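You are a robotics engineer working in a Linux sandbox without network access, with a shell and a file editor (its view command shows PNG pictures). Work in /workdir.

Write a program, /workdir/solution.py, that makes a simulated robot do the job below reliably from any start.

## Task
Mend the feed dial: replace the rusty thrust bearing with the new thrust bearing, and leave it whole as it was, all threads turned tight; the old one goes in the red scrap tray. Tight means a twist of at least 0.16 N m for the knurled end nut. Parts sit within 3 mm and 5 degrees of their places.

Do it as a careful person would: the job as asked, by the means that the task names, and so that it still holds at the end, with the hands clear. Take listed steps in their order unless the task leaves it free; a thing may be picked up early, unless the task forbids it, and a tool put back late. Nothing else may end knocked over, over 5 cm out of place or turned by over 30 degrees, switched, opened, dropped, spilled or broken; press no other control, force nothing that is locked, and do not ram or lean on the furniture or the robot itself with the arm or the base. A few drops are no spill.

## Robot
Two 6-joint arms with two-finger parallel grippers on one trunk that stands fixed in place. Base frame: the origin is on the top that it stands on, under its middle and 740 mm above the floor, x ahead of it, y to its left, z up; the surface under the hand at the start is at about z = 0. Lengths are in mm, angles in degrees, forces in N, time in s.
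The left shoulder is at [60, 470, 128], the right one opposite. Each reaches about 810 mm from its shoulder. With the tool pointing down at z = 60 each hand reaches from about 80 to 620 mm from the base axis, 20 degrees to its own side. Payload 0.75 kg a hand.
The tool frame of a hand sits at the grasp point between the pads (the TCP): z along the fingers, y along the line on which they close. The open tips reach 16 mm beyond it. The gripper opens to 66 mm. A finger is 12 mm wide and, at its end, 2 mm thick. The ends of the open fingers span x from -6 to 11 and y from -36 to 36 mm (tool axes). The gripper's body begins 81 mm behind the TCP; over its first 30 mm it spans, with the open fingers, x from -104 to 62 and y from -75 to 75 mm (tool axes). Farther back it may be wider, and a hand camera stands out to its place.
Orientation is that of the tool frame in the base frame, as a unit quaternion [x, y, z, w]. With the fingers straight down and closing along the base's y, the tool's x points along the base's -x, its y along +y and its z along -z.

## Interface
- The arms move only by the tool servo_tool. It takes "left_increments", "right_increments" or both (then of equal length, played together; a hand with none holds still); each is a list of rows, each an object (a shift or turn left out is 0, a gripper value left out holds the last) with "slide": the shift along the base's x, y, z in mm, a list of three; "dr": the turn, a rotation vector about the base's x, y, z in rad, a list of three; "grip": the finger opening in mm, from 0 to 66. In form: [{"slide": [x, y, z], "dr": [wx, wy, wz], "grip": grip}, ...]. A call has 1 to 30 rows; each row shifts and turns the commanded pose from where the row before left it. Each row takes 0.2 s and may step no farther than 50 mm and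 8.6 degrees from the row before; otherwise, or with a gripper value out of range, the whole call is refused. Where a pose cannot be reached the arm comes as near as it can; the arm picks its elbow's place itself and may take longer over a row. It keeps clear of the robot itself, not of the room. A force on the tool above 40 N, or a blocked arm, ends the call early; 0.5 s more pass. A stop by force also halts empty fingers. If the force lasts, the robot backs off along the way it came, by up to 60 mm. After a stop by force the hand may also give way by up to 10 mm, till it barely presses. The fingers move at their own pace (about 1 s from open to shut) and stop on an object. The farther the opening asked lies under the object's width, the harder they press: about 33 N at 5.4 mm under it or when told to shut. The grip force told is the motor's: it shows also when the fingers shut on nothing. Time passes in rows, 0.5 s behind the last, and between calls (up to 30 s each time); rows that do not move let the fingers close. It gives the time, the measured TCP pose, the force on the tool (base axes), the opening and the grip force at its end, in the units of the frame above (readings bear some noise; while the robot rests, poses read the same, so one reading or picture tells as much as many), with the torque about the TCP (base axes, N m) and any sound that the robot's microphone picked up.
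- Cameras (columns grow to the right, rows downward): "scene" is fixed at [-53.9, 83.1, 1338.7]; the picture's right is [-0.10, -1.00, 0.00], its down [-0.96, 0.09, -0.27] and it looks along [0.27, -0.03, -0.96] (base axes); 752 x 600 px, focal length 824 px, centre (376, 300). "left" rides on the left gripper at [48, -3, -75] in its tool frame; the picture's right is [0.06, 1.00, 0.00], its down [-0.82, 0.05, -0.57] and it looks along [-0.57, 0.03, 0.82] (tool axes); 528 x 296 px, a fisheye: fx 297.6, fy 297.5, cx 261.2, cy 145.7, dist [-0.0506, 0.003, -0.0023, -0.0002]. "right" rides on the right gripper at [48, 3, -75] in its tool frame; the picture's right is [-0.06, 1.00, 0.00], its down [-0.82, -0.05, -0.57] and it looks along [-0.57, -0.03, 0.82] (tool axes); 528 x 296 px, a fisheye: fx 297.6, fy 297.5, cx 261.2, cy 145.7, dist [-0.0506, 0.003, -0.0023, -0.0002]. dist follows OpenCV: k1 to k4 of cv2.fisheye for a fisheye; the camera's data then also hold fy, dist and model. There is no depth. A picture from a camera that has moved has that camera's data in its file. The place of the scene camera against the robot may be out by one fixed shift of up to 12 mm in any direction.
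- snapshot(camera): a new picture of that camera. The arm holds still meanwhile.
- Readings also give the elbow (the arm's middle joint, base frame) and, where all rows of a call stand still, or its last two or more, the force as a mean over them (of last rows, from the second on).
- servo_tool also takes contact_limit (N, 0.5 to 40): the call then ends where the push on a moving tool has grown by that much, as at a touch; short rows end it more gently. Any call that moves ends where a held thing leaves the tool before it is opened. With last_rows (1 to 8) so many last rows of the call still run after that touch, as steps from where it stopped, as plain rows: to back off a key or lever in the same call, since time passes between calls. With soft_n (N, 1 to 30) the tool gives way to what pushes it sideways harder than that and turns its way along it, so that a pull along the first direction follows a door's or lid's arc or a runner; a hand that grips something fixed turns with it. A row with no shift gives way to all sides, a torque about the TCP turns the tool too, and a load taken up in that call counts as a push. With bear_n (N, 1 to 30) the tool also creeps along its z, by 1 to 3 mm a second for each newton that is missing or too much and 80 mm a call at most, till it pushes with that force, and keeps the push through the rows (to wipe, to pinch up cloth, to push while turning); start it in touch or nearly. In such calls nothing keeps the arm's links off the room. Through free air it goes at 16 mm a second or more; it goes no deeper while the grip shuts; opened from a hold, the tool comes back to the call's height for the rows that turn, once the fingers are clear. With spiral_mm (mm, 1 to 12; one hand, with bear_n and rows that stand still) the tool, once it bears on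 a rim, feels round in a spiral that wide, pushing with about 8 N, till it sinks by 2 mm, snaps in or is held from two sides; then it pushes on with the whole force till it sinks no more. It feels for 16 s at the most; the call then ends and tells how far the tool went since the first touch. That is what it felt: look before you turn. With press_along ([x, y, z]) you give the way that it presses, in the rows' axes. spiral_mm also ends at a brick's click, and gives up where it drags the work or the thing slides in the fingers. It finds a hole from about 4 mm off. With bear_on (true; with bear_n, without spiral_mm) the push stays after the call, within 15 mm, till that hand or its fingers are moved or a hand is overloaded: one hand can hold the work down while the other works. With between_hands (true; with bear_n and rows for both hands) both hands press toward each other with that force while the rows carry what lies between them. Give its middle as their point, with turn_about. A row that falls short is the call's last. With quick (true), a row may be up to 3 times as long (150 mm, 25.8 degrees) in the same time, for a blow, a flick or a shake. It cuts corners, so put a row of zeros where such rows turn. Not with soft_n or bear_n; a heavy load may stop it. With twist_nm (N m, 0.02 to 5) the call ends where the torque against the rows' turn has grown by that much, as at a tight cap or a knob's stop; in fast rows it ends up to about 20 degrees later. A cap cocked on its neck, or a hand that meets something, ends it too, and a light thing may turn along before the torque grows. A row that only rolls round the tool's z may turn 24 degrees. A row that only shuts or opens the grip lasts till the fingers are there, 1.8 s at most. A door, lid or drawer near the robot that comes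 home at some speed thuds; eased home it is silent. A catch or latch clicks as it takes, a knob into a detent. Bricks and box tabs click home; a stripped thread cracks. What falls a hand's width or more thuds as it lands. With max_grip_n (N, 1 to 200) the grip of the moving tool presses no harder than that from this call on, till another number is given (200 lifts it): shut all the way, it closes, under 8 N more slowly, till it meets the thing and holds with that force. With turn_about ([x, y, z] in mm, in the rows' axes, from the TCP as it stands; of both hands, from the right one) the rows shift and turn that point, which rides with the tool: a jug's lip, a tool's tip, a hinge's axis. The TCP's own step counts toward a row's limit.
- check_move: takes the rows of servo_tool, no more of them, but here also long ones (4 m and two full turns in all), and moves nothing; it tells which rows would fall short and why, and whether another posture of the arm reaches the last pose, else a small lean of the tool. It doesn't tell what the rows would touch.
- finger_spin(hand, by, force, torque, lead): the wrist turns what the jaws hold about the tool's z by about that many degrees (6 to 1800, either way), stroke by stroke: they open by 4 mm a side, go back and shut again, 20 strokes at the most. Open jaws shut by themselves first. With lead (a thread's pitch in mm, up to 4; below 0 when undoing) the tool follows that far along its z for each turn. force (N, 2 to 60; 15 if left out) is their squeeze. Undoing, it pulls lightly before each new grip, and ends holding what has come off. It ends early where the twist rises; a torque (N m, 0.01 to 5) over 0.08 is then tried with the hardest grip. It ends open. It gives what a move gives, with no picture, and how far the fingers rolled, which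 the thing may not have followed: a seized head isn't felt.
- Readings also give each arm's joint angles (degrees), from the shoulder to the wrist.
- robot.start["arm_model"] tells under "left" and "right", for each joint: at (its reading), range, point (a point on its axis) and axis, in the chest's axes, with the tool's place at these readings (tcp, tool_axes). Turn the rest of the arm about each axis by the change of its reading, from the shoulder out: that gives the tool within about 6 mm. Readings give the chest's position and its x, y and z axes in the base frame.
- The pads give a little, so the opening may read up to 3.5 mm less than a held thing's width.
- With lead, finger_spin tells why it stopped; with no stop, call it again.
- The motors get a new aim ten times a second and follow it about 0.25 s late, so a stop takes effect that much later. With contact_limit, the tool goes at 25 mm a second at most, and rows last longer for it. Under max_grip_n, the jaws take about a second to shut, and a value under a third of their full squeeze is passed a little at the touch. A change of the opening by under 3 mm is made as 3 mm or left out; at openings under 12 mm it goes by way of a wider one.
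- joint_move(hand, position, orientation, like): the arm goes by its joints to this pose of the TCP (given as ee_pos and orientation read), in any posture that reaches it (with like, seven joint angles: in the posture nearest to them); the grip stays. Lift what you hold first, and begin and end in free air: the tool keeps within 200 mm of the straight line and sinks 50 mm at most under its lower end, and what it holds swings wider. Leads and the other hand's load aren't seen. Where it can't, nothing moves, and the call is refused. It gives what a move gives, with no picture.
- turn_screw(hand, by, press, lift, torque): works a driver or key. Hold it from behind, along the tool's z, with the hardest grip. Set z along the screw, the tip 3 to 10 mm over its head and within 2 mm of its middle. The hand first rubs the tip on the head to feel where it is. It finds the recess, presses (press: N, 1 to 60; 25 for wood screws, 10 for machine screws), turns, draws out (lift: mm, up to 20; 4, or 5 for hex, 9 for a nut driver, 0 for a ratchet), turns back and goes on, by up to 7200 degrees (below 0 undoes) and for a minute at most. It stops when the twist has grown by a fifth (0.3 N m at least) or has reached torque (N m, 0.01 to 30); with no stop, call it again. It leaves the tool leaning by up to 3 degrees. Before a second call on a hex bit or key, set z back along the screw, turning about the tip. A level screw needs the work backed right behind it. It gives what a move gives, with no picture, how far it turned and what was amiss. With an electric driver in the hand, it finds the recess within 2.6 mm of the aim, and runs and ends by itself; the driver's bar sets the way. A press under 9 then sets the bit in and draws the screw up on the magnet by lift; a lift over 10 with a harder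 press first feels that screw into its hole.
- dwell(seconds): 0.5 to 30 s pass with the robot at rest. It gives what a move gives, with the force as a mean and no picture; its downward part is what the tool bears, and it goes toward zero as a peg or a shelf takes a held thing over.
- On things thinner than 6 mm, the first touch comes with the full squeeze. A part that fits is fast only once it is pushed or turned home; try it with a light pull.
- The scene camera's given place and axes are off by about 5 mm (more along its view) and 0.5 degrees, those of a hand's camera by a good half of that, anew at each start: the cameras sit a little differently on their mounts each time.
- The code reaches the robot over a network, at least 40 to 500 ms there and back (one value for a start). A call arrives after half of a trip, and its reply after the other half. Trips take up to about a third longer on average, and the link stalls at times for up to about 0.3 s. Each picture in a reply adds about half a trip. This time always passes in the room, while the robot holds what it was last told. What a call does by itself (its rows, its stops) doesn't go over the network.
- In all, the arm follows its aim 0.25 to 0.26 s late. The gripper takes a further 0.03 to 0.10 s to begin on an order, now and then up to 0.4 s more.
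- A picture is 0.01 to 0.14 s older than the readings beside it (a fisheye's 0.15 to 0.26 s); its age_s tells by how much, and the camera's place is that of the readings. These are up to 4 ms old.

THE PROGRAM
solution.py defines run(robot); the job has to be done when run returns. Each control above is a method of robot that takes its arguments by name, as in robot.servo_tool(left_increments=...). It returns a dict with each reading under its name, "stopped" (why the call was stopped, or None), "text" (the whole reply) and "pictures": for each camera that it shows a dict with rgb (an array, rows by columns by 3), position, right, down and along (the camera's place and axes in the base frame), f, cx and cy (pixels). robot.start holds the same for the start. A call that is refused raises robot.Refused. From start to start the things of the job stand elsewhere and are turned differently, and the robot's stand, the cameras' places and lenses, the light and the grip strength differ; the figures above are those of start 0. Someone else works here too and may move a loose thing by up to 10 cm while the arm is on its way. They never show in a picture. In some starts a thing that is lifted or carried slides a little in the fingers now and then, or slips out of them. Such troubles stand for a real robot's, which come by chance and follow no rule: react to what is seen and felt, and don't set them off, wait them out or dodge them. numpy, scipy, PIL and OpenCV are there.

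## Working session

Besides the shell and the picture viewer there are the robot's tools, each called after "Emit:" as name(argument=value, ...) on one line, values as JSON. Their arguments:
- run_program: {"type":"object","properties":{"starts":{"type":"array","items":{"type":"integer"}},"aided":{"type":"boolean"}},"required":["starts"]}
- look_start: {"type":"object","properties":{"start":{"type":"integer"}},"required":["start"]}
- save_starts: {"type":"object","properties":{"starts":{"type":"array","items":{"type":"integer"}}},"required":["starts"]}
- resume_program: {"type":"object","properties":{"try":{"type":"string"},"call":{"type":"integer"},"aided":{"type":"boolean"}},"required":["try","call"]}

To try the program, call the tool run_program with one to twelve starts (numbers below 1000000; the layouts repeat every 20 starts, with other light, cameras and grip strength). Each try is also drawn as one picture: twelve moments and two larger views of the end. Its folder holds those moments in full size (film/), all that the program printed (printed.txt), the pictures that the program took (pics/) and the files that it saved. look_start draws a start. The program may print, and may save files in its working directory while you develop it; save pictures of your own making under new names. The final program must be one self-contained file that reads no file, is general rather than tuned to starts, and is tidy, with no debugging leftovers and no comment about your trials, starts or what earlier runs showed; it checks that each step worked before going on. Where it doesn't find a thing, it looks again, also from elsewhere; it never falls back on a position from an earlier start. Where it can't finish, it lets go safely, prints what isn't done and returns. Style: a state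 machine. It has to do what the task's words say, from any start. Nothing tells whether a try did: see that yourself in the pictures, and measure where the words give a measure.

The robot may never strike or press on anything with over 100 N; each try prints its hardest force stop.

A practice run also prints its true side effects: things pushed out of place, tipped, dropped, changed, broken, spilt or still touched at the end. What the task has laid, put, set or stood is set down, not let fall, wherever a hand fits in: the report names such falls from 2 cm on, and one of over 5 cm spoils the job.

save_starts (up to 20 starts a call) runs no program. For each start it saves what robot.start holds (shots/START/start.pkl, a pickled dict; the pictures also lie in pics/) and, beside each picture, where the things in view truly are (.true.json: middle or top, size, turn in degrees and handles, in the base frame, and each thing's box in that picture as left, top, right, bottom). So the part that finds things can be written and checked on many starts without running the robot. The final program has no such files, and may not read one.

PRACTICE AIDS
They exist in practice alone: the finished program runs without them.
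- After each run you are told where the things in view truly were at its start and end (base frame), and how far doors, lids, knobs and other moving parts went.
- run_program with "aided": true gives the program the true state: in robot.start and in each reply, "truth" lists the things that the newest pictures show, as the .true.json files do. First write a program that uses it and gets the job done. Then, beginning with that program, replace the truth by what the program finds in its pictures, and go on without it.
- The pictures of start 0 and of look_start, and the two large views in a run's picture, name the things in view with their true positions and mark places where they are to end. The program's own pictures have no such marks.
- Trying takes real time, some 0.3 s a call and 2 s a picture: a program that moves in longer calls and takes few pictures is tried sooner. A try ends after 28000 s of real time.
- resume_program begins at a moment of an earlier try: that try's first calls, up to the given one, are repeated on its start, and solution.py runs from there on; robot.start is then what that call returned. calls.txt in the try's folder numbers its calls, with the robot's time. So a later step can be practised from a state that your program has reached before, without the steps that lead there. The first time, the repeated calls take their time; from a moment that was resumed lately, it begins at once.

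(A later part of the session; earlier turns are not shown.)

```bash
cd /workdir; cat src/00_head* src/10_math* src/20_picture* src/30_shapes* src/40_parts*
```

```text
"""Replaces the thrust bearing of the feed dial.

The dial is taken apart from the top (nut, crank, lock ring, drum, bearing), the rusty
bearing goes into the scrap tray, and the stack is built up again on the new one. The
hands' true poses come from fitting known shapes to the pictures of their cameras.
"""
from collections import Counter, namedtuple
from contextlib import suppress
from enum import Enum, auto
from itertools import islice

import cv2
import numpy as np
from numpy.linalg import norm
from scipy.spatial.transform import Rotation

# ---------------------------------------------------------------------------
# Frames (4 x 4 matrices, mm)
# ---------------------------------------------------------------------------
EY, EZ = np.eye(3)[1:]


def frame(place=(0, 0, 0), axes=None):
    pose = np.eye(4)
    pose[:3, 3] = place
    if axes is not None:
        pose[:3, :3] = axes
    return pose


def rotation(vector):
    return cv2.Rodrigues(np.asarray(vector, float))[0]


def turn_of(axes):
    """The rotation vector of a rotation matrix."""
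    return Rotation.from_matrix(axes[:3, :3]).as_rotvec()


def upright(place, yaw=0.0):
    return frame(place, rotation(EZ * np.radians(yaw)))


def pitched(degrees):
    return frame(axes=rotation(EY * np.radians(degrees)))


def inverse(pose):
    return frame(-pose[:3, :3].T @ pose[:3, 3], pose[:3, :3].T)


def carry(pose, points):
    return np.asarray(points, float) @ pose[:3, :3].T + pose[:3, 3]


def nudged(pose, twist):
    """The pose shifted, and turned about its own origin, in the outer frame's axes."""
    return frame(pose[:3, 3] + twist[:3], rotation(twist[3:]) @ pose[:3, :3])


def shifted(pose, shift):
    return frame(pose[:3, 3] + shift, pose[:3, :3])


def gap(goal, pose):
    """The twist that nudges pose onto goal."""
    return np.r_[goal[:3, 3] - pose[:3, 3], turn_of(goal[:3, :3] @ pose[:3, :3].T)]


def yaw_of(pose):
    return np.degrees(np.arctan2(-pose[0, 1], pose[1, 1]))


def lean_of(pose):
    return np.degrees(np.arccos(min(1.0, abs(pose[2, 2]))))


def wrap(angle, period=360.0):
    return (angle + period / 2) % period - period / 2


def unit(vectors):
    return vectors / np.maximum(norm(vectors, axis=-1, keepdims=True), 1e-9)


def circle(count):
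    angles = np.linspace(0, 2 * np.pi, count, endpoint=False)
    return np.c_[np.cos(angles), np.sin(angles), 0 * angles]


def spread(shifts, turns):
    """Covariance of a twist from deviations in mm and degrees, one for all axes or one each."""
    return np.diag(np.r_[np.ones(3) * shifts, np.ones(3) * np.radians(turns)] ** 2)


def lever(arm):
    """Maps a twist about one point to the same motion about the point `arm` away."""
    matrix = np.eye(6)
    matrix[:3, 3:] = np.cross(np.eye(3), arm).T
    return matrix


# ---------------------------------------------------------------------------
# Pictures, and fitting the outline of a known shape to their edges
# ---------------------------------------------------------------------------
class Picture:
    """One camera picture. `pose` is the best knowledge of where the camera was."""

    def __init__(self, data):
        self.rgb = data["rgb"].astype(np.float32)
        self.size = np.array(self.rgb.shape[1::-1])
        self.focal = np.array([data["f"], data.get("fy", data["f"])])
        self.centre = np.array([data["cx"], data["cy"]])
        self.dist = data["dist"] if data.get("model") == "fisheye" else None
        axes = np.array([data["right"], data["down"], data["along"]]).T
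        self.told = frame(data["position"], Rotation.from_matrix(axes).as_matrix())
        self.pose = self.told
        self.side = self.slopes = None
        self.hidden = np.zeros(self.rgb.shape[:2], np.uint8)
        self.smooth = cv2.GaussianBlur(self.rgb, (0, 0), 0.7)

    def _bend(self, angle):
        return angle * np.polyval([*self.dist[::-1], 1], angle ** 2)

    def lens(self, points):
        """Pixels of points given in the camera's frame."""
        side, depth = points[..., :2], points[..., 2:]
        if self.dist is None:
            return self.centre + self.focal * side / np.maximum(depth, 1.0)
        angle = np.arctan2(norm(side, axis=-1, keepdims=True), depth)
        return self.centre + self.focal * unit(side) * self._bend(np.minimum(angle, 1.45))

    def project(self, points):
        return self.lens(carry(inverse(self.pose), points))

    def rays(self, pixels):
        """Directions of pixels in the base frame."""
        side = (np.asarray(pixels, float) - self.centre) / self.focal
        bent = norm(side, axis=-1, keepdims=True)
        angle = np.arctan(bent) if self.dist is None else bent
        for _ in range(0 if self.dist is None else 8):
            angle = angle + bent - self._bend(angle)
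        rays = np.concatenate([unit(side) * np.sin(angle), np.cos(angle)], -1)
        return rays @ self.pose[:3, :3].T

    def shows(self, pixels, margin=2):
        inside = np.all((pixels >= margin) & (pixels <= self.size - 1 - margin), axis=-1)
        cells = np.clip(np.rint(pixels), 0, self.size - 1).astype(int)
        return inside & (self.hidden[cells[..., 1], cells[..., 0]] == 0)

    def sample(self, pixels, image=None):
        image = self.smooth if image is None else image
        flat = np.asarray(pixels, np.float32).reshape(-1, 2)
        count = len(flat)
        grid = np.resize(flat, (count // 1024 + 1, 1024, 2))
        values = cv2.remap(image, grid, None, cv2.INTER_LINEAR, borderMode=cv2.BORDER_REPLICATE)
        return values.reshape(-1, *image.shape[2:])[:count].reshape(pixels.shape[:-1] + image.shape[2:])

    def hide(self, corners):
        """Blank out a convex body, with a small margin."""
        points = np.linspace(*np.broadcast_arrays(corners[:, None], corners[None]), 6)
        hull = cv2.convexHull(np.rint(self.project(points.reshape(-1, 3))).astype(np.int32))
        cv2.fillConvexPoly(self.hidden, hull, 1)
        cv2.polylines(self.hidden, [hull], True, 1, 4)

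    def top_view(self, places, height):
        """The picture as it lies on a level plane, and where it shows that plane."""
        pixels = self.project(np.dstack([places, np.full(places.shape[:2], height)]))
        return self.sample(pixels), self.shows(pixels)


def grain(image, shown, blur):
    """Direction of the edges as a doubled angle, of length near 1 on clear ones."""
    along_u = cv2.Sobel(image, cv2.CV_32F, 1, 0, scale=1 / 8)
    along_v = cv2.Sobel(image, cv2.CV_32F, 0, 1, scale=1 / 8)
    uu, vv, uv = ((a * b).sum(2) for a, b in ((along_u, along_u), (along_v, along_v), (along_u, along_v)))
    field = np.dstack([uu - vv, 2 * uv]) / (uu + vv + 30.0)[..., None]
    return cv2.GaussianBlur(field * shown[..., None], (0, 0), blur)


def doubled(normals):
    return np.c_[normals[:, 0] ** 2 - normals[:, 1] ** 2, 2 * normals[:, 0] * normals[:, 1]]


class Shape:
    """Edges and solids of a rigid thing in its own frame.

    rings (x, y, z, radius) are level circles; walls (x, y, radius, foot, top) are
    upright cylinders that show an outline; lines (from, to, facing) are straight
    edges, seen only from the side they face, or from all sides if that is zero;
    solids (x, y, radius, foot, top) are cylinders that hide what lies behind them.
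    """

    def __init__(self, rings=(), walls=(), lines=(), solids=()):
        self.rings, self.walls, self.lines, self.solids = map(list, (rings, walls, lines, solids))

    def __add__(self, other):
        return Shape(self.rings + other.rings, self.walls + other.walls,
                     self.lines + other.lines, self.solids + other.solids)

    def at(self, pose):
        """The same shape, carried to an upright pose."""
        def moved(cylinders):
            return [(*carry(pose, (x, y, 0))[:2], radius, foot + pose[2, 3], top + pose[2, 3])
                    for x, y, radius, foot, top in cylinders]
        return Shape([(*carry(pose, ring[:3]), ring[3]) for ring in self.rings], moved(self.walls),
                     [(*carry(pose, line[:2]), pose[:3, :3] @ line[2]) for line in self.lines],
                     moved(self.solids))

    def edges(self, eye, pitch):
        """Points along all edges as seen from eye, with their directions."""
        points, tangents = [np.zeros((0, 3))], [np.zeros((0, 3))]
        lines = [(start, end) for start, end, facing in self.lines if np.dot(eye - start, facing) >= 0]
        for x, y, z, radius in self.rings:
            outward = circle(max(12, int(2 * np.pi * radius / pitch)))
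            points.append((x, y, z) + radius * outward)
            tangents.append(np.cross(EZ, outward))
        for x, y, radius, foot, top in self.walls:
            distance = np.hypot(eye[0] - x, eye[1] - y)
            for side in (-1, 1) if distance > 1.15 * radius else ():
                angle = np.arctan2(eye[1] - y, eye[0] - x) + side * np.arccos(radius / distance)
                rim = (x + radius * np.cos(angle), y + radius * np.sin(angle))
                lines.append(((*rim, foot), (*rim, top)))
        for start, end in np.reshape(lines, (-1, 2, 3)):
            count = max(2, int(norm(end - start) / pitch))
            points.append(start + np.outer((np.arange(count) + 0.5) / count, end - start))
            tangents.append(np.tile(unit(end - start), (count, 1)))
        return np.vstack(points), np.vstack(tangents)

    @property
    def extent(self):
        return norm(self.edges(EZ * 1e4, 10)[0][:, :2], axis=1).max()

    def hides(self, points, eye, margin=-0.3):
        hidden = np.zeros(len(points), bool)
        ray = eye - points
        rise = np.where(abs(ray[:, 2]) < 1e-6, 1e-6, ray[:, 2])
        for x, y, radius, foot, top in self.solids:
            ends = (np.array([[foot - margin], [top + margin]]) - points[:, 2]) / rise
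            first, last = np.maximum(ends.min(0), 0), np.minimum(ends.max(0), 1)
            offset = points[:, :2] - (x, y)
            nearest = -(offset * ray[:, :2]).sum(1) / np.maximum((ray[:, :2] ** 2).sum(1), 1e-9)
            passing = offset + np.clip(nearest, first, last)[:, None] * ray[:, :2]
            hidden |= (first < last) & (norm(passing, axis=1) < radius + margin)
        return hidden


def outline(picture, shape, pose, screens=(), step=2.5):
    """The visible edge points of a shape: in its frame, as pixels, and their normals."""
    eye = carry(inverse(pose), picture.pose[:3, 3])
    points, tangents = shape.edges(eye, step * max(norm(eye) - 40, 80) / picture.focal[0])
    seen = ~shape.hides(points, eye)
    for screen, screen_pose in screens:
        into = inverse(screen_pose)
        seen &= ~screen.hides(carry(into @ pose, points), carry(into, picture.pose[:3, 3]), 1.0)
    pixels = picture.project(carry(pose, points))
    along = unit(picture.project(carry(pose, points + 0.1 * tangents)) - pixels)
    seen &= picture.shows(pixels)
    return points[seen], pixels[seen], (along[:, ::-1] * (1, -1))[seen]


def nearest_edges(picture, pixels, normals, reach):
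    """For each pixel, the offset of the best edge along its normal, and its contrast."""
    steps = np.arange(-reach - 1.0, reach + 1.01, 0.5)
    across = pixels[:, None] + steps[:, None] * normals[:, None]
    along = (normals[:, ::-1] * (1, -1))[:, None]
    profile = sum(picture.sample(across + k * along) for k in (-1, 0, 1)) / 3
    slope = norm(profile[:, 2:] - profile[:, :-2], axis=2)
    before, here, after = slope[:, :-2], slope[:, 1:-1], slope[:, 2:]
    merit = np.sqrt(here) * np.exp(-0.5 * (steps[2:-2] / (0.75 * reach)) ** 2)
    merit *= (here >= before) & (here > after)
    rows, best = np.arange(len(pixels)), merit.argmax(1)
    before, here, after = before[rows, best], here[rows, best], after[rows, best]
    fraction = 0.5 * (before - after) / np.minimum(before - 2 * here + after, -1e-6)
    return steps[2:-2][best] + 0.5 * np.clip(fraction, -1, 1), here * (merit[rows, best] > 0)


Fit = namedtuple("Fit", "pose information share count")


def fit_shape(picture, shape, guess, doubt, screens=(), reaches=(5, 3.5, 2.5, 1.5, 1.5), start=None):
    """Move a shape from a guess of covariance `doubt` onto the picture's edges."""
    pose = guess if start is None else start
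    prior = np.linalg.inv(doubt)
    probes = np.diag([0.01] * 3 + [1e-4] * 3)
    for reach in reaches:
        points, pixels, normals = outline(picture, shape, pose, screens)
        if len(points) < 8:
            return Fit(guess, np.zeros((6, 6)), 0.0, 0)
        offsets, contrast = nearest_edges(picture, pixels, normals, reach)
        targets = pixels + offsets[:, None] * normals
        trust = contrast ** 2 / (contrast ** 2 + 25.0) * (contrast > 2.5)
        slopes = np.stack([((picture.project(carry(nudged(pose, probe), points)) - pixels)
                            * normals).sum(1) / probe.sum() for probe in probes], 1)
        for scale in (0.6 * reach, 0.4 * reach, 0.3 * reach):
            misses = ((targets - picture.project(carry(pose, points))) * normals).sum(1)
            weights = trust / (1 + (misses / scale) ** 2) ** 2 / max(scale, 1.0) ** 2
            information = slopes.T @ (weights[:, None] * slopes)
            pull = slopes.T @ (weights * misses) + prior @ gap(guess, pose)
            pose = nudged(pose, np.linalg.solve(information + prior, pull))
    return Fit(pose, information, float(np.mean(trust * (abs(misses) < 0.9))), len(points))


def match_map(field, pixels, normals, shifts):
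    """How well an outline agrees with the picture's grain under each of some shifts."""
    cells = np.rint(pixels + shifts[:, None]).astype(int)
    inside = np.all((cells >= 0) & (cells < field.shape[1::-1]), axis=2)
    cells[~inside] = 0
    return ((field[cells[..., 1], cells[..., 0]] * doubled(normals)).sum(2) * inside).mean(1)


def square_grid(half, step):
    ticks = np.arange(-(half // step), half // step + 1) * step
    return np.stack(np.meshgrid(ticks, ticks), -1)


def best_apart(scores, places, count, apart):
    """Indices of the highest scores whose places lie at least `apart` from each other."""
    scores, chosen = np.array(scores, float), []
    while len(chosen) < count and np.isfinite(scores).any():
        chosen.append(int(scores.argmax()))
        scores[norm(places - places[chosen[-1]], axis=1) < apart] = -np.inf
    return chosen


def seek_shape(picture, shape, guess, doubt, screens=(), tries=4):
    """Like fit_shape, but first looks for the outline all over the range of the doubt."""
    points, pixels, normals = outline(picture, shape, guess, screens)
    if len(points) < 8:
        return Fit(guess, np.zeros((6, 6)), 0.0, 0)
    middle, eye = carry(guess, points.mean(0)), picture.pose[:3, 3]
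    arm = lever(middle - guess[:3, 3])[:3]
    sway = np.sqrt(np.linalg.eigvalsh(arm @ doubt @ arm.T)[-1]) * picture.focal[0] / norm(middle - eye)
    shifts = square_grid(np.clip(2.5 * sway, 4, 60), 2).reshape(-1, 2)
    scores = match_map(grain(picture.smooth, picture.hidden == 0, 2), pixels, normals, shifts)
    fits = []
    for index in best_apart(scores, shifts, tries, 4):
        here, there = picture.rays(picture.project(middle) + np.outer((0, 1), shifts[index]))
        pull = doubt @ arm.T
        gain = pull @ np.linalg.inv(arm @ pull + 1e4 * np.outer(here, here) + 1e-3 * np.eye(3))
        start = nudged(guess, gain @ ((there - here) * norm(middle - eye)))
        fits.append(fit_shape(picture, shape, guess, doubt, screens, (4, 3, 2, 1.5, 1.5), start))
        if sway > 8:
            fits.append(fit_shape(picture, shape, guess, doubt, screens, (8, 6, 4, 3, 2, 1.5, 1.5), start))
    return max(fits, key=lambda fit: fit.share)


def likely_poses(picture, shape, middle, half, yaws, count=5):
    """Upright poses on a square of the table at which the level edges of a shape agree best with the picture."""
    cell, zenith = 1.5, EZ * 1e4
    places = middle[:2] + square_grid(half, cell)
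    points, tangents = shape.edges(zenith, cell)
    seen = (abs(tangents[:, 2]) < 0.7) & ~shape.hides(points, zenith)
    points, normals = points[seen], np.cross(tangents[seen], EZ)
    span = int(norm(points[:, :2], axis=1).max() / cell) + 1
    scores = np.zeros((len(yaws), *places.shape[:2]), np.float32)
    levels = np.rint(points[:, 2] / 4)
    for level in (levels == each for each in np.unique(levels)):
        field = cv2.split(grain(*picture.top_view(places, points[level, 2].mean()), 0.8))
        for score, yaw in zip(scores, yaws):
            turn = upright((0, 0, 0), yaw)
            cells = np.rint(carry(turn, points[level]) / cell).astype(int) + span
            for layer, weights in zip(field, doubled(carry(turn, normals[level])).T):
                kernel = np.zeros((2 * span + 1, 2 * span + 1), np.float32)
                np.add.at(kernel, (cells[:, 1], cells[:, 0]), weights)
                score += cv2.filter2D(layer, -1, kernel, borderType=cv2.BORDER_CONSTANT)
    places, best_yaws = places.reshape(-1, 2), scores.argmax(0).ravel()
    return [upright((*places[index], 0), yaws[best_yaws[index]])
            for index in best_apart(scores.max(0).ravel(), places, count, 12)]


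def tint(colours):
    """Red and blue against green, whatever the brightness."""
    logs = np.log(colours + 12)
    return logs[..., ::2] - logs[..., 1:2]


def is_red(colours):
    return (tint(colours)[..., 0] > 0.35) & (tint(colours)[..., 1] > -0.22)


def is_yellow(colours):
    return tint(colours)[..., 1] < -0.33


def colours_round(picture, pose, radius, height=0.0):
    """The colours that a picture shows on a circle about a pose."""
    pixels = picture.project(carry(pose, radius * circle(32) + height * EZ))
    return picture.sample(pixels)[picture.shows(pixels)]


# ---------------------------------------------------------------------------
# Shapes: the gripper's fingers, the dial and its parts
# ---------------------------------------------------------------------------
CORNERS = np.array([(1, 1), (1, -1), (-1, -1), (-1, 1)])
HEXAGON = circle(6)[:, :2]


def finger_edges(width):
    """The three straight edges that each finger shows its camera, in the tool frame."""
    edges = np.array([[(6.8, 0.0, 15.9), (-0.8, 0.0, 15.9)],
                      [(-2.4, 0.15, 14.1), (-13.2, 3.1, -16.4)],
                      [(8.45, 3.25, 13.8), (11.9, 10.05, -2.9)]]) + (0, width / 2, 0)
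    return Shape(lines=[(*edge, np.zeros(3)) for edge in (*edges, *(edges * (1, -1, 1)))])


def finger_hulls(width):
    hull = np.array([(8, 0, 16), (-1.8, 0, 16), (8, 2.4, 16), (-14.5, 3.4, -20), (12.4, 11, -5),
                     (-25.5, 5, -55), (17.5, 25, -30), (20.5, 70, -50), (-25.5, 70, -62)]) + (0, width / 2, 0)
    return hull, hull * (1, -1, 1)


def hand_underside(width):
    """Points all over the side of the hand that faces the work, in the tool frame."""
    body = square_grid(104, 8).reshape(-1, 2)
    body = body[(body[:, 0] <= 64) & (abs(body[:, 1]) <= 76)]
    camera = (48, 0, -58) + np.vstack([20 * circle(12), 10 * circle(6)])
    finger = np.vstack([np.linspace((x, width / 2 + 2, 16), (3 * x, width / 4 + 58, -55), 12) for x in (-7, 0, 8)])
    return np.vstack([np.c_[body, np.full(len(body), -81)], camera, finger, finger * (1, -1, 1)])


def polygon(corners, height, facing=0):
    """A level, convex outline; its sides show from without (1), within (-1) or anywhere (0)."""
    corners = np.c_[corners, np.full(len(corners), height)]
    lines = []
    for start, end in zip(corners, np.roll(corners, 1, axis=0)):
        outward = np.cross(end - start, EZ)
        lines.append((start, end, facing * outward * np.sign(outward @ (start - corners.mean(0)))))
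    return lines


def disc(radius, height, bevel=0.0):
    return Shape(rings=[(0, 0, 0, radius), (0, 0, height, radius - bevel), (0, 0, height, 6.25), (0, 0, 0, 6.25)],
                 walls=[(0, 0, radius, 1, height - 1)], solids=[(0, 0, radius - 0.4, 0, height - 0.3)])


def bolt(place):
    return polygon(place + 7.5 * HEXAGON, 18.2, -1) + polygon(place + 6.7 * HEXAGON, 12, 1)


BASE = Shape(
    lines=(polygon(CORNERS * (44.2, 60), 12.3, -1) + polygon(CORNERS * (43.9, 58.3), 10.8, 1)
           + polygon(CORNERS * (44.6, 58.9), 0, 1) + [line for at in CORNERS * (32, 47) for line in bolt(at)]),
    walls=[(0, 0, 22.6, 22, 54), (0, 0, 29.7, 63, 69), (0, 0, 5.5, 72, 131), (0, 0, 3.8, 136, 146)],
    rings=[(0, 0, 70, 29.8), (0, 0, 148, 3.1)],
    solids=[(0, 0, 21.5, 12, 62), (0, 0, 29.3, 62, 70), (0, 0, 5.2, 70, 133), (0, 0, 3.4, 133, 147.7)])
BEARING = disc(17.0, 12, 0.3)
DRUM = disc(27.85, 22)
RING = disc(18.6, 12)
CRANK = Shape(
    rings=[(0, 0, 18.9, 14.5), (0, 0, 18.9, 6.25), (0, 0, 0, 14.9), (0, 0, 0, 6.25),
           (0, 35, 18.4, 8), (0, -50, 54, 4)],
    walls=[(0, 0, 14.8, 1, 18), (0, 35, 11.9, 7, 14), (0, -50, 6.8, 5, 12),
           (0, -50, 4.4, 18, 24), (0, -50, 5.2, 24, 31), (0, -50, 6.1, 31, 38), (0, -50, 7, 38, 48)],
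    solids=[(0, 0, 14.3, 0, 18.6), (0, 35, 11.7, 4, 15), (0, 35, 8.5, 15, 18.2), (0, -50, 6.5, 3, 14),
            (0, -50, 4.1, 14, 24), (0, -50, 4.9, 24, 38), (0, -50, 6.7, 38, 52)]
    + [(0, y, 4.5, 4, 14) for y in range(-42, 25, 5)])
NUT = Shape(rings=[(0, 0, 18, 13.4), (0, 0, 18, 4.45), (0, 0, 5, 13.6), (0, 0, 0, 9), (0, 0, 0, 4.45)],
            walls=[(0, 0, 13.7, 6, 17)], solids=[(0, 0, 8.8, 0, 5), (0, 0, 13.2, 5, 17.7)])
PLATE_SIDES, PLATE_TOP = np.array([89.0, 120.0]), 12.0
TRAY_SIDES = np.array([130.0, 100.0])
TRAY_FLOOR, TRAY_RIM = 4.0, 25.0
TRAY = Shape(lines=polygon(CORNERS * (TRAY_SIDES / 2 - 0.5), TRAY_RIM - 0.5))
FLANGE, SHOULDER, SPINDLE_TOP = 70.0, 133.0, 148.0
PITCH = 1.25
THREAD_LENGTH = 7.5


class Where(Enum):
    SPINDLE = auto()
    HAND = auto()
    TABLE = auto()
    TRAY = auto()
    LOST = auto()


class Finish(Enum):
    """Tint of a surface, and half the logarithm of its brightness against the table's."""
    STEEL = (0.0, 0.02, 0.08)
    BLACK = (0.0, 0.05, -0.33)
    RUST = (0.52, -0.3, -0.15)
    BRASS = (0.12, -0.7, 0.08)


TILTS = (-46, -20, -10, 0, 10, 20, 34)  # of the hand about its closing line; beyond them it meets the table


class Part:
    """A part of the dial, and what is known of its whereabouts.

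    Standing, it is gripped at the height `pad[1]`, `pad[0]` along the fingers' width. After a fall
    it may lie turned about its y by one of `pitches`; it is then gripped by `handle` (point, width).
    """

    def __init__(self, name, shape, finish, level, pad, keeps_yaw=False, pitches=(90,), handle=None):
        self.name, self.shape, self.finish, self.pad, self.keeps_yaw = name, shape, finish, pad, keeps_yaw
        self.radius, self.height = shape.walls[0][2], shape.rings[0][2] or shape.rings[1][2]
        self.span = max(np.hypot(x, y) + radius for x, y, radius, _, _ in shape.solids)
        self.round = self.span < self.radius + 1
        self.pitches, self.handle = pitches, handle or (self.height / 2 * EZ, 2 * self.radius)
        self.seat = frame(level * EZ)
        self.where = Where.SPINDLE
        self.on_dial = self.seat
        self.on_table, self.floor, self.pitch = frame(), 0.0, 0
        self.identified, self.false_finds = True, []
        self.in_hand = self.gripped = None

    @property
    def seated(self):
        miss = gap(self.on_dial, self.seat)
        return abs(miss[2]) < 2.5 and (self.round or abs(np.degrees(miss[5])) < 3.5)

    @property
    def possible_pitches(self):
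        return (0,) if self.in_hand is None else (0, *self.pitches)

    @property
    def width(self):
        return self.handle[1] if self.pitch else 2 * self.radius

    @property
    def opening(self):
        return min(66.0, self.width + 16)

    def fills(self, width):
        return abs(width + 0.7 - self.width) < 3.5

    def rest(self, pitch):
        """How it lies on the table at a pitch; on its side, a handle off the axis droops to the table."""
        height = {0: 0, 90: self.radius, 180: self.height}[abs(pitch)]
        return shifted(pitched(pitch), height * EZ) @ upright(0, 0 if self.round else 5 * np.sign(pitch))

    def at_rest(self, pose, floor):
        """The pose and the pitch in which the part comes to rest from a pose."""
        axis = pose[:3, 2]
        ahead = unit(axis * (1, 1, 0) if self.round and abs(axis[2]) < 0.7 else np.cross(pose[:3, 1], EZ))
        pitch = (0, 90, 180, -90)[round(np.degrees(np.arctan2(axis @ ahead, axis[2])) / 90) % 4]
        return upright((*pose[:2, 3], floor), np.degrees(np.arctan2(ahead[1], ahead[0]))) @ self.rest(pitch), pitch

    def lay(self, pose, floor):
        (self.on_table, self.pitch), self.floor = self.at_rest(pose, floor), floor

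    def grasp(self, yaw, tilt=0.0, pitch=0):
        """The hand's pose in the part's frame, with the pads across its middle."""
        level = frame(self.handle[0] if pitch else self.pad[1] * EZ, self.rest(pitch)[:3, :3].T)
        return level @ hand_pose(0.06 * abs(tilt) * EZ, yaw) @ pitched(tilt) @ frame((-self.pad[0], 0, -10))

    def grasps(self, tilts=(0,), pitch=0):
        yaws = (0, 180) if abs(pitch) == 90 else range(0, 360, 15) if self.round else (90, 270)
        return [self.grasp(yaw, tilt, pitch) for tilt in tilts for yaw in yaws]

    def attitude(self, in_hand):
        """The rest, as near to standing as the hand's tilt allows, in which to put the part down; and its pitch."""
        standing = np.degrees(np.arctan2(in_hand[0, 2], -in_hand[2, 2]))
        tilts = wrap(standing + np.array([0, 90, -90, 180]))
        tilt = next(tilt for tilt in tilts if TILTS[0] - 15 < tilt < TILTS[-1] + 15)
        pose = hand_pose((0, 0, 0), 0) @ pitched(np.clip(tilt, TILTS[0], TILTS[-1])) @ in_hand
        rest, pitch = self.at_rest(pose, 0)
        return frame((rest[2, 3] + 0.25 * abs(wrap(np.degrees(np.arccos(pose[2, 2] * 0.9999)), 90))) * EZ,
                     pose[:3, :3]), pitch

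    def face(self, picture, pose):
        """The colours of the upper face, or of the side where that is up."""
        height = self.height * (0.6 + 0.4 * pose[2, 2])
        return np.vstack([colours_round(picture, pose, radius, height)
                          for radius in (self.radius / 2 + 3, self.radius - 2.5)])

    def by_its_scale(self, picture, pose):
        """The pose, or the same one turned end over end: whichever has the ticks of a scale round its foot."""
        def ticks(end):
            outward = circle(200)
            points = carry(end, self.radius * outward + np.array([2.5, 3.5, 4.5])[:, None, None] * EZ)
            pixels = picture.project(points)
            facing = (unit(picture.pose[:3, 3] - points[1]) * (outward @ end[:3, :3].T)).sum(1)
            seen = (facing > 0.6 * facing.max()) & picture.shows(pixels[1])
            shade = np.log(picture.sample(pixels, picture.rgb).mean((0, 2)) + 12)
            return abs(2 * shade - np.roll(shade, 2) - np.roll(shade, -2))[seen].sum() / (seen.sum() + 1)
        return max(pose, pose @ shifted(pitched(180), self.height * EZ), key=ticks)

    def has_its_finish(self, picture, pose):
        handle = colours_round(picture, pose @ frame(self.handle[0]), 2, -10)
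        if not self.round and is_red(handle).sum() < len(handle) / 2:
            return False
        face = self.face(picture, pose)
        ground = colours_round(picture, frame((*pose[:2, 3], 0)), self.radius + 14)
        if min(len(face), len(ground)) < 6:
            return False
        face, ground = np.median(face, axis=0), np.median(ground, axis=0)
        if face.min() > 235:  # glare, as only bright metal gives it
            return self.finish in (Finish.STEEL, Finish.BRASS)
        seen = np.r_[tint(face), 0.5 * np.log((face.sum() + 1) / (ground.sum() + 1))]
        return min(Finish, key=lambda finish: norm(seen - finish.value)) is self.finish
```

```bash
cd /workdir; cat src/50_chain* src/55_belief* src/60_arm* src/70_table*
```

```text
# ---------------------------------------------------------------------------
# The arms: kinematics, and where a hand truly is
# ---------------------------------------------------------------------------
DOWN = np.diag([-1.0, 1.0, -1.0])
JOINTS = [0, 1, 3, 4, 5, 6]


def hand_pose(place, yaw, lean=(0, 0, 0)):
    """Fingers down, the camera looking toward `yaw`, then leant by a rotation vector."""
    return frame(place, rotation(lean) @ rotation(EZ * np.radians(yaw)) @ DOWN)


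def yaw_and_lean(pose):
    axis = np.cross(-EZ, pose[:3, 2])
    lean = unit(axis) * np.arctan2(norm(axis), -pose[2, 2])
    return yaw_of(rotation(-lean) @ pose[:3, :3] @ DOWN), lean


class Chain:
    """The six joints of one arm."""

    def __init__(self, model, chest):
        self.rest = np.radians(model["at"])[JOINTS]
        self.limits = np.radians(model["range"])[JOINTS]
        self.points = carry(chest, model["point"])[JOINTS]
        self.axes = unit(np.array(model["axis"])[JOINTS] @ chest[:3, :3].T)
        self.tool = chest @ frame(model["tcp"], Rotation.from_matrix(np.transpose(model["tool_axes"])).as_matrix())
        self.shoulder = self.points[1]
        self.length = norm(self.points[2] - self.points[1]) + norm(self.points[4] - self.points[2])
        self.hand_length = norm(self.tool[:3, 3] - self.points[4])

    def forward(self, angles):
        """The tool's pose, and each joint's point and axis."""
        link, points, axes = np.eye(4), [], []
        for point, axis, turn in zip(self.points, self.axes, angles - self.rest):
            points.append(carry(link, point))
            axes.append(link[:3, :3] @ axis)
            link = link @ frame(point, rotation(axis * turn)) @ frame(-point)
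        return link @ self.tool, np.array(points), np.array(axes)

    def jacobian(self, angles):
        tool, points, axes = self.forward(angles)
        return np.vstack([np.cross(axes, tool[:3, 3] - points).T, axes.T])

    def weight_torques(self, angles):
        """The torque (N m) that the arm's own weight puts on each joint, roughly."""
        tool, points, axes = self.forward(angles)
        masses = [(1, (points[1] + points[2]) / 2), (2, (points[2] + points[4]) / 2),
                  (5, points[4] + 60 * tool[:3, 2] - 15 * tool[:3, 0])]
        return 0.01 * sum((np.cross(axes, place - points) @ -EZ) * (np.arange(6) <= last) for last, place in masses)

    def heading(self, place):
        return np.degrees(np.arctan2(place[1] - self.shoulder[1], place[0] - self.shoulder[0]))

    def unwound(self, yaw, place):
        """The same yaw as the wrist meets it, within half a turn of the arm's heading."""
        return self.heading(place) + wrap(yaw - self.heading(place))

    def slack(self, pose):
        """How many mm the arm is short of being stretched."""
        return self.length - norm(pose[:3, 3] - self.hand_length * pose[:3, 2] - self.shoulder)

    def solve(self, pose, angles=None):
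        """Joint angles for a pose, elbow up; as near as possible where it is out of reach."""
        if angles is None:
            heading = np.radians(self.heading(pose[:3, 3]))
            roll = np.radians(wrap(yaw_and_lean(pose)[0] - np.degrees(heading)))
            sense = np.sign(self.axes[0, 2])
            angles = np.array([sense * heading, 0.4, 1.2, 0.0, 1.6, -sense * roll])
        scale = np.array([1, 1, 1, 300, 300, 300])
        for _ in range(25):
            miss = scale * gap(pose, self.forward(angles)[0])
            if norm(miss) < 0.01:
                break
            slopes = scale[:, None] * self.jacobian(angles)
            step = np.linalg.solve(slopes.T @ slopes + 30 * np.eye(6), slopes.T @ miss)
            angles = angles + step / max(1.0, 2.5 * abs(step).max())
            angles[2] = max(angles[2], 0.03)
        return angles

    def reaches(self, pose, spare=8.0):
        if self.slack(pose) < spare:
            return False
        angles = self.solve(pose)
        margins = np.minimum(angles - self.limits[:, 0], self.limits[:, 1] - angles)
        return bool(np.all(margins > np.radians([5, 0.25 * spare, 0, 5, 0.25 * spare, 8])))




Sight = namedtuple("Sight", "pose share count picture slopes doubt weight information")


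def merit(sight, chance=0.3):
    """How many edge points agree with the picture, beyond the share that may do so by chance."""
    return (sight.share - chance) * sight.count


class Belief:
    """One Kalman filter for where the hands, the scene camera and the dial truly are.

    An arm's state: six joint offsets, the give of each joint under weight, a shift of
    its foot, and a small twist of the fingers against the wrist.
    """

    SPANS = {"left": slice(0, 21), "right": slice(21, 42), "scene": slice(42, 48), "dial": slice(48, 51)}

    def __init__(self):
        arm = np.r_[np.radians([1, 1.2, 1.5, 3, 3, 3, 0, 0.15, 0.2, 0.5, 0.5, 0]), 5, 5, 4,
                    0.5, 0.4, 0.5, np.radians([0.25, 0.25, 0.25])]
        drift = np.r_[np.radians([0.02, 0.02, 0.02, 0.05, 0.05, 0.05]), np.zeros(6), 0.2, 0.2, 0.2, np.zeros(6)]
        self.state = np.zeros(51)
        self.doubt = np.diag(np.r_[arm, arm, 8, 8, 10, np.radians([0.5, 0.5, 0.5]), 20, 20, np.radians(10)] ** 2)
        self.first_doubt = self.doubt.copy()
        self.drift = np.diag(np.r_[drift, drift, np.zeros(9)] ** 2)

    def __getitem__(self, name):
        return self.state[self.SPANS[name]]

    def placed(self, name, slopes):
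        """Slopes against one span of the state, as slopes against all of it."""
        full = np.zeros((6, len(self.state)))
        full[:, self.SPANS[name]] = slopes
        return full

    @property
    def dial(self):
        x, y, yaw = self["dial"]
        return upright((x, y, 0), np.degrees(yaw))

    def sight(self, picture, shape, guess, own, screens=(), on_dial=False):
        """Fit a shape near a guess; `own` is the doubt of the thing's pose itself."""
        carried = lever(guess[:3, 3] - picture.pose[:3, 3])
        slopes = -carried @ picture.slopes + on_dial * self.placed("dial", np.eye(6)[:, [0, 1, 5]])
        depth = np.r_[guess[:3, 3] - picture.pose[:3, 3], 0, 0, 0] * 0.3 / shape.extent  # from blurred edges
        noise = carried @ spread(0.3, 0.12) @ carried.T + np.outer(depth, depth)
        doubt = slopes @ self.doubt @ slopes.T + own + noise
        fit = seek_shape(picture, shape, guess, doubt, screens)
        weight = np.linalg.solve(doubt, gap(fit.pose, guess))
        return Sight(nudged(guess, own @ weight), fit.share, fit.count, picture, slopes, doubt, weight, fit.information)

    def learn(self, sight):
        """Take in what a sight tells, and correct its picture's pose."""
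        cross = self.doubt @ sight.slopes.T
        change = cross @ sight.weight
        noise = np.linalg.inv(0.5 * sight.information + 1e-6 * np.eye(6))
        self.state = self.state + change
        self.doubt = self.doubt - cross @ np.linalg.solve(sight.doubt + noise, cross.T) + self.drift
        sight.picture.pose = nudged(sight.picture.pose, sight.picture.slopes @ change)

    def loosen(self, side):
        """Be less sure of an arm."""
        span = self.SPANS[side]
        self.doubt = self.doubt.copy()
        self.doubt[span, span] += 0.08 * self.first_doubt[span, span]

    def scene_picture(self, data):
        picture = Picture(data)
        picture.pose, picture.slopes = nudged(picture.told, self["scene"]), self.placed("scene", np.eye(6))
        return picture


class Setback(Exception):
    """A step has not worked; the job goes on from what is known of the parts."""


class Arm:
    """One arm with its hand and camera. All poses given to it and by it are true poses."""

    CRUISE = 205.0
    PRELOAD = 8.0  # about the strain that bearing down leaves
    FRICTION = np.radians([0.06, 0.65, 0.25, 0.1, 0.15, 0.08])

    def __init__(self, robot, side, belief):
        self.robot, self.side, self.belief = robot, side, belief
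        start = robot.start
        chest = frame(start["chest position"], Rotation.from_matrix(np.transpose(start["chest axes"])).as_matrix())
        self.chain = Chain(start["arm_model"][side], chest)
        self.sense = np.zeros(6)  # which way each joint has last turned
        self.strain = np.zeros(3)  # how far the command has gone beyond a hand that is held back
        self.aim = None  # the z axis of the commanded pose, while it is known
        self.load = None
        self.mishaps = 0  # setbacks since the load was gripped
        self.calibrated = False
        self.outward = np.sign(self.chain.shoulder[1])
        self.take(start)
        picture = Picture(start["pictures"][side])
        self.told_mount = self.mount = inverse(self.read) @ picture.told
        self.mount_share = 0.0
        self.find_mount(picture)

    # -- where the hand is --------------------------------------------------
    def take(self, reply):
        side = self.side
        self.read = frame(reply[f"{side}_ee_pos"], Rotation.from_quat(reply[f"{side}_orientation"]).as_matrix())
        self.angles = self.chain.solve(self.read, np.radians(reply[f"{side}_joint angles"])[JOINTS])
        self.width = reply[f"{side}_width"]
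        self.push = reply[f"{side}_force"][2]
        self.stop = reply.get("stopped") or ""

    def bend(self, angles):
        errors = self.belief[self.side]
        return errors[:6] + errors[6:12] * self.chain.weight_torques(angles)

    @property
    def pose(self):
        errors = self.belief[self.side]
        wrist = self.chain.forward(self.angles + self.bend(self.angles))[0]
        return shifted(wrist, errors[12:15]) @ nudged(np.eye(4), errors[15:])

    @property
    def yaw(self):
        return yaw_and_lean(self.pose)[0]

    def winding(self, pose):
        """How far the wrist is rolled from its middle at a pose, anticlockwise from above."""
        return wrap(yaw_and_lean(pose)[0] - self.chain.heading(pose[:3, 3]))

    def wrist_for(self, pose):
        errors = self.belief[self.side]
        return shifted(pose @ inverse(nudged(np.eye(4), errors[15:])), -errors[12:15])

    def reaches(self, pose, spare=6.0):
        return self.chain.reaches(self.wrist_for(pose), spare)

    def underside(self, pose, width):
        """Points under the hand and the forearm at a pose."""
        joints = self.chain.forward(self.chain.solve(self.wrist_for(pose)))[1]
        return np.vstack([carry(pose, hand_underside(width)), np.linspace(joints[2], joints[4], 40) - 40 * EZ])

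    def drawn_in(self, pose, spare=18):
        """The pose, drawn toward the shoulder as far as it takes to reach it."""
        inward = unit((self.chain.shoulder - pose[:3, 3]) * (1, 1, 0))
        for _ in range(200):
            if self.chain.slack(self.wrist_for(pose)) >= spare:
                break
            pose = shifted(pose, 2 * inward)
        return pose

    # -- the camera ---------------------------------------------------------
    def find_mount(self, picture):
        """Find how the camera sits on the hand from where it sees the open fingers."""
        picture.pose = self.told_mount
        fingers, guess = finger_edges(self.width), frame((1.5, 0, 0))
        rough = max((seek_shape(picture, fingers, shifted(guess, depth * self.told_mount[:3, 2]), spread(3.2, 0.25))
                     for depth in range(-12, 13, 3)), key=lambda fit: fit.share)
        fit = fit_shape(picture, fingers, guess, spread(2.5, 0.25), reaches=(2, 1.5, 1.5), start=rough.pose)
        if fit.share > self.mount_share:
            self.mount, self.mount_share = inverse(fit.pose) @ self.told_mount, fit.share

    def look(self):
        """A picture with the fingers and their load blanked out; the load is measured first."""
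        picture = Picture(self.robot.snapshot(camera=self.side)["pictures"][self.side])
        if self.mount_share < 0.85 and self.width > 60 and not self.load:
            self.find_mount(picture)
        self.angles = self.chain.solve(picture.told @ inverse(self.told_mount), self.angles)
        tool, jacobian = self.pose, self.chain.jacobian(self.angles + self.bend(self.angles))
        picture.side, picture.pose, picture.slopes = self.side, tool @ self.mount, self.belief.placed(self.side, 0)
        for hull in finger_hulls(self.width):
            picture.hide(carry(tool, hull))
        if self.load:
            self.measure_load(picture)
        slopes = np.hstack([jacobian, jacobian * self.chain.weight_torques(self.angles),
                            np.eye(6)[:, :3], np.kron(np.eye(2), tool[:3, :3])])
        picture.slopes = self.belief.placed(self.side, lever(picture.pose[:3, 3] - tool[:3, 3]) @ slopes)
        return picture

    def look_from(self, pose):
        """Go to a pose and look, with empty fingers open wide."""
        self.travel(pose)
        if not self.load and self.width < 60:
            self.grip(66)
        return self.look()

    def measure_load(self, picture):
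        """The load is taken to sit much as it was gripped, unless it has clearly slid."""
        part, tool = self.load, self.pose
        axes = np.kron(np.eye(2), tool[:3, :3])
        firm, slid = (self.belief.sight(picture, part.shape, tool @ part.gripped, axes @ doubt @ axes.T)
                      for doubt in (spread((1.2, 0.7, 0.6), (0.2, 0.25, 2)), spread((4, 0.7, 4), (1, 7, 3))))
        if slid.share > max(firm.share + 0.14, 0.4):
            part.in_hand = part.gripped = inverse(tool) @ slid.pose
        elif firm.share > 0.4:
            part.in_hand = inverse(tool) @ firm.pose
        for x, y, radius, foot, top in part.shape.solids:
            rim = (x, y, 0) + (radius + 1) * circle(10)
            picture.hide(carry(tool @ part.in_hand, np.vstack([rim + foot * EZ, rim + top * EZ])))

    # -- moving -------------------------------------------------------------
    def play(self, rows, **settings):
        """Run rows; False if the robot ended them early."""
        self.strain = np.zeros(3)
        for first in range(0, len(rows), 30):
            batch = rows[first:first + 30]
            reply = self.robot.servo_tool(**{f"{self.side}_increments": batch}, **settings)
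            self.take(reply)
            if self.stop:
                self.sense, self.aim = np.zeros(6), self.read[:3, 2]
            elif "out of reach" in reply["text"]:
                self.aim = None
            elif self.aim is not None:
                for row in batch:
                    self.aim = rotation(row.get("dr", np.zeros(3))) @ self.aim
            if self.load and not self.load.fills(self.width):
                part, self.load = self.load, None
                part.where, part.on_table = Where.LOST, self.pose @ part.in_hand
                raise Setback(f"the {part.name} has slipped out of the fingers")
            if self.stop:
                return False
        return True

    def path(self, goals, step):
        """Joint readings along straight lines through the goals."""
        path, pose = [self.angles], self.pose
        for goal in goals:
            ends = []
            for end in (pose, goal):
                yaw, lean = yaw_and_lean(end)
                ends.append(np.r_[end[:3, 3], self.chain.unwound(yaw, end[:3, 3]), lean])
            way = ends[1] - ends[0]
            count = int(np.ceil(max(1, norm(way[:3]) / step, (abs(way[3]) + np.degrees(norm(way[4:]))) / 7.5)))
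            for at in np.linspace(*ends, count + 1)[1:]:
                angles = self.chain.solve(self.wrist_for(hand_pose(at[:3], at[3], at[4:])), path[-1])
                path.append(angles - self.bend(angles - self.bend(angles)))
            pose = goal

    def rows(self, path):
        """Rows along a path; where a joint turns back, they first take up its friction."""
        rows, lead, pose = [], np.zeros(6), self.chain.forward(path[0])[0]
        for before, after in zip(path, path[1:]):
            sense = np.where(abs(after - before) > np.radians(0.06), np.sign(after - before), self.sense)
            lead, self.sense = lead + (sense - self.sense) * self.FRICTION, sense
            twist = gap(self.chain.forward(after + lead)[0], pose)
            count = int(np.ceil(max(1, norm(twist[:3]) / 48, np.degrees(norm(twist[3:])) / 8.4)))
            rows += [{"slide": (twist[:3] / count).tolist(), "dr": (twist[3:] / count).tolist()}] * count
            pose = nudged(pose, twist)
        return rows

    def move(self, *goals, step=30, **settings):
        return self.play(self.rows(self.path(goals, step)), **settings)

    def over(self, pose, height=CRUISE):
        return self.drawn_in(shifted(pose, EZ * max(0, height - pose[2, 3])))

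    def travel(self, goal):
        """Go to a pose by way of a height that clears the dial."""
        if not (self.move(self.over(self.pose), self.over(goal)) and self.move(self.drawn_in(goal, 8), step=20)):
            raise Setback(f"the {self.side} arm was stopped on its way")

    def rest(self):
        place = np.array([230, 430 * self.outward, 320])
        if norm(self.pose[:3, 3] - place) > 50:
            self.travel(hand_pose(place, -40 * self.outward))

    def settle(self, goal, within=0.6, tries=6):
        """Correct what the soft joints fall short by."""
        for _ in range(tries):
            miss = gap(goal, self.pose)
            if max(norm(miss[:2]), abs(miss[2]) / 2, 0.7 * np.degrees(norm(miss[3:]))) < within:
                return True
            if not self.move(nudged(self.pose, 0.4 * miss), nudged(self.pose, 0.8 * miss)) or abs(self.push) > 20:
                break
        return False

    def creep(self, goal, stride, play=0.0):
        """Go straight up or down in short calls; False where something bars the way.

        Sideways errors are left alone within `play` and while the hand stalls, so as not to fight a guide.
        """
        way, strain, stalled = np.sign(goal[2, 3] - self.pose[2, 3]), np.zeros(3), False
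        for _ in range(40):
            before, step = self.pose, gap(goal, self.pose)
            if way * step[2] < 1.0:
                return True
            step[:2] *= max(0.0, 1 - play / max(norm(step[:2]), 1e-6))
            step[2] = np.clip(step[2], -stride, stride)
            step[3:] *= 0.5
            if stalled:
                step = np.r_[3 * way * EZ, 0, 0, 0]
            if not self.move(nudged(before, step), step=4):
                break
            short = gap(nudged(before, step), self.pose)[:3]
            stalled = short[2] / step[2] > 0.75
            self.strain = strain = (strain + short) * (short[2] / step[2] > 0.25)
            if way * strain[2] > (12 if way < 0 else 20) or not -19 < self.push < 13:
                break
        return False

    def rise(self, height, stride=20):
        """Go straight up to a height; False where the hand is held back."""
        way = height - self.pose[2, 3]
        return way < 0 or self.creep(self.drawn_in(shifted(self.pose, way * EZ), 8), stride, play=0.5)

    def feel_for_hole(self):
        """Circle on a rim till the load drops over it; False if it does not."""
        height = self.pose[2, 3]
        self.play([{"slide": (-self.strain).tolist()}])
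        self.play([{}] * 3, bear_n=5, spiral_mm=3)
        self.sense, self.strain = np.zeros(6), -self.PRELOAD * EZ
        return self.pose[2, 3] < height - 1.5

    def grip(self, width):
        """Set the fingers, with the strain taken back first so that the hand stays where it is."""
        ease = [{"slide": (-self.strain).tolist()}] * bool(norm(self.strain) > 1)
        self.play(ease + [{"grip": float(np.clip(width, 0, 66))}])

    def seize(self, part, pose):
        """Shut the fingers on a part that stands at a pose."""
        self.grip(0)
        if not part.fills(self.width):
            self.grip(part.opening)
            raise Setback(f"the fingers did not close on the {part.name}")
        part.in_hand = part.gripped = inverse(self.pose) @ pose
        part.in_hand[1, 3] = 0
        self.load, self.mishaps, part.where = part, 0, Where.HAND

    @property
    def foot(self):
        """The height of the load's underside."""
        return (self.pose @ self.load.in_hand)[2, 3]

    def release(self, where):
        """Let the load go where it is, and tell its pose."""
        part, self.load = self.load, None
        part.on_table, part.where = self.pose @ part.in_hand, where
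        self.grip(min(part.opening, self.width + 11))
        return part.on_table

    def fix_aim(self):
        """Set the command to the reading, so that its z axis is known. The hand sags by it."""
        if self.aim is None:
            self.take(self.robot.joint_move(hand=self.side, position=self.read[:3, 3].tolist(),
                                            orientation=Rotation.from_matrix(self.read[:3, :3]).as_quat().tolist()))
            self.sense, self.aim = np.zeros(6), self.read[:3, 2]

    def roll(self, degrees, step, **settings):
        """Turn the last joint alone, clockwise as seen from above."""
        axis = self.read[:3, 2] if self.aim is None else self.aim
        count = max(1, int(np.ceil(abs(degrees) / step)))
        self.sense = np.zeros(6)
        return self.play([{"dr": (axis * np.radians(degrees / count)).tolist()}] * count, **settings)


# ---------------------------------------------------------------------------
# The table: where it is bare, how high things stand on it, and the tray
# ---------------------------------------------------------------------------
class Table:
    MIDDLE = np.array([320.0, 0.0])
    CELL = 4.0
    POST = Shape(solids=[(0, 0, 45, 0, 60), (0, 0, 32, 0, 600)])

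    def __init__(self):
        self.places = self.MIDDLE + square_grid(440, self.CELL)
        self.free = np.zeros(self.places.shape[:2], bool)

    def within(self, middle, radius):
        return norm(self.places - middle[:2], axis=2) <= radius

    def inside(self, pose, half_sides):
        return np.all(abs((self.places - pose[:2, 3]) @ pose[:2, :2]) <= half_sides, axis=2)

    def bare(self, picture):
        """The cells in which a picture shows the table's green, and all that it shows."""
        colours, shown = picture.top_view(self.places, 0.0)
        redness = tint(colours)[..., 0]
        green = shown & (redness < -0.06) & (colours.sum(2) > 120)
        if green.sum() < 100:
            return np.zeros_like(shown), shown
        usual = np.median(colours[green & (redness < np.percentile(redness[green], 10) + 0.07)], axis=0)
        like = (norm(tint(colours) - tint(usual), axis=2) < 0.08) & (colours.sum(2) > 0.35 * usual.sum())
        return shown & like, shown

    def add(self, picture):
        bare = self.bare(picture)[0].astype(np.uint8)
        self.free |= cv2.morphologyEx(cv2.medianBlur(bare, 3), cv2.MORPH_OPEN, np.ones((3, 3))) > 0

    def specks(self, picture, known, largest):
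        """Poses of the small things that a picture shows with bare table, tray or known cells all round."""
        ground = known | self.bare(picture)[0] | is_red(picture.top_view(self.places, 0.0)[0])
        _, _, sizes, middles = cv2.connectedComponentsWithStats((~ground).astype(np.uint8))
        small = (sizes[:, 4] * self.CELL ** 2 > 200) & (sizes[:, 2:4].max(1) * self.CELL < largest)
        places, eye = self.places[0, 0] + self.CELL * middles[small], picture.pose[:3, 3]
        return [upright((*(place + (eye[:2] - place) * 10 / eye[2]), 0)) for place in places]

    def clearance(self, blocked):
        return self.CELL * cv2.distanceTransform((~blocked).astype(np.uint8), cv2.DIST_L2, 5)

    def relief(self, things):
        """Heights from (cells, height) of known things; all else may rise steeply from its rim."""
        known, heights = self.free.copy(), np.zeros(self.free.shape, np.float32)
        for cells, height in things:
            known |= cells
            heights = np.maximum(heights, cells * np.float32(height))
        return np.maximum(heights, np.minimum(2.75 * self.clearance(known), 270))

    def columns(self, shape, pose):
        """The cells under each solid of a shape, with its height there."""
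        lying = abs(pose[2, 2]) < 0.7
        return [(self.within(end, radius + 2), end[2] + radius * lying) for x, y, radius, foot, top in shape.solids
                for end in carry(pose, [(x, y, foot), (x, y, top)])]

    def crowding(self, heights):
        """A measure of how near some points come to the things on the table."""
        layers = []
        for margin, weight in ((4, 10.0), (12, 1.0), (24, 0.1)):
            size = 2 * int(margin / self.CELL) + 1
            kernel = cv2.getStructuringElement(cv2.MORPH_ELLIPSE, (size, size))
            layers.append((cv2.dilate(heights + np.float32(margin) * (heights > 0), kernel), weight))

        def measure(points):
            columns, rows = np.clip(np.rint((points[:, :2] - self.places[0, 0]) / self.CELL),
                                    0, len(heights) - 1).astype(int).T
            return sum(weight * np.sum(np.maximum(points[:, 2], 0) < layer[rows, columns]) for layer, weight in layers)
        return measure


def find_tray(picture):
    """The pose of a red rectangle of the tray's size, or None."""
    cell = 2.0
    places = Table.MIDDLE + square_grid(440, cell)
    colours, shown = picture.top_view(places, 0.7 * TRAY_RIM)
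    red = cv2.morphologyEx((is_red(colours) & shown).astype(np.uint8), cv2.MORPH_OPEN, np.ones((3, 3)))
    for contour in cv2.findContours(red, cv2.RETR_EXTERNAL, cv2.CHAIN_APPROX_SIMPLE)[0]:
        middle, sides, yaw = cv2.minAreaRect(contour)
        if np.all(abs(cell * np.sort(sides)[::-1] - TRAY_SIDES) < 18):
            return upright((*(places[0, 0] + cell * np.array(middle)), 0), yaw + 90 * (sides[0] < sides[1]))
    return None
```

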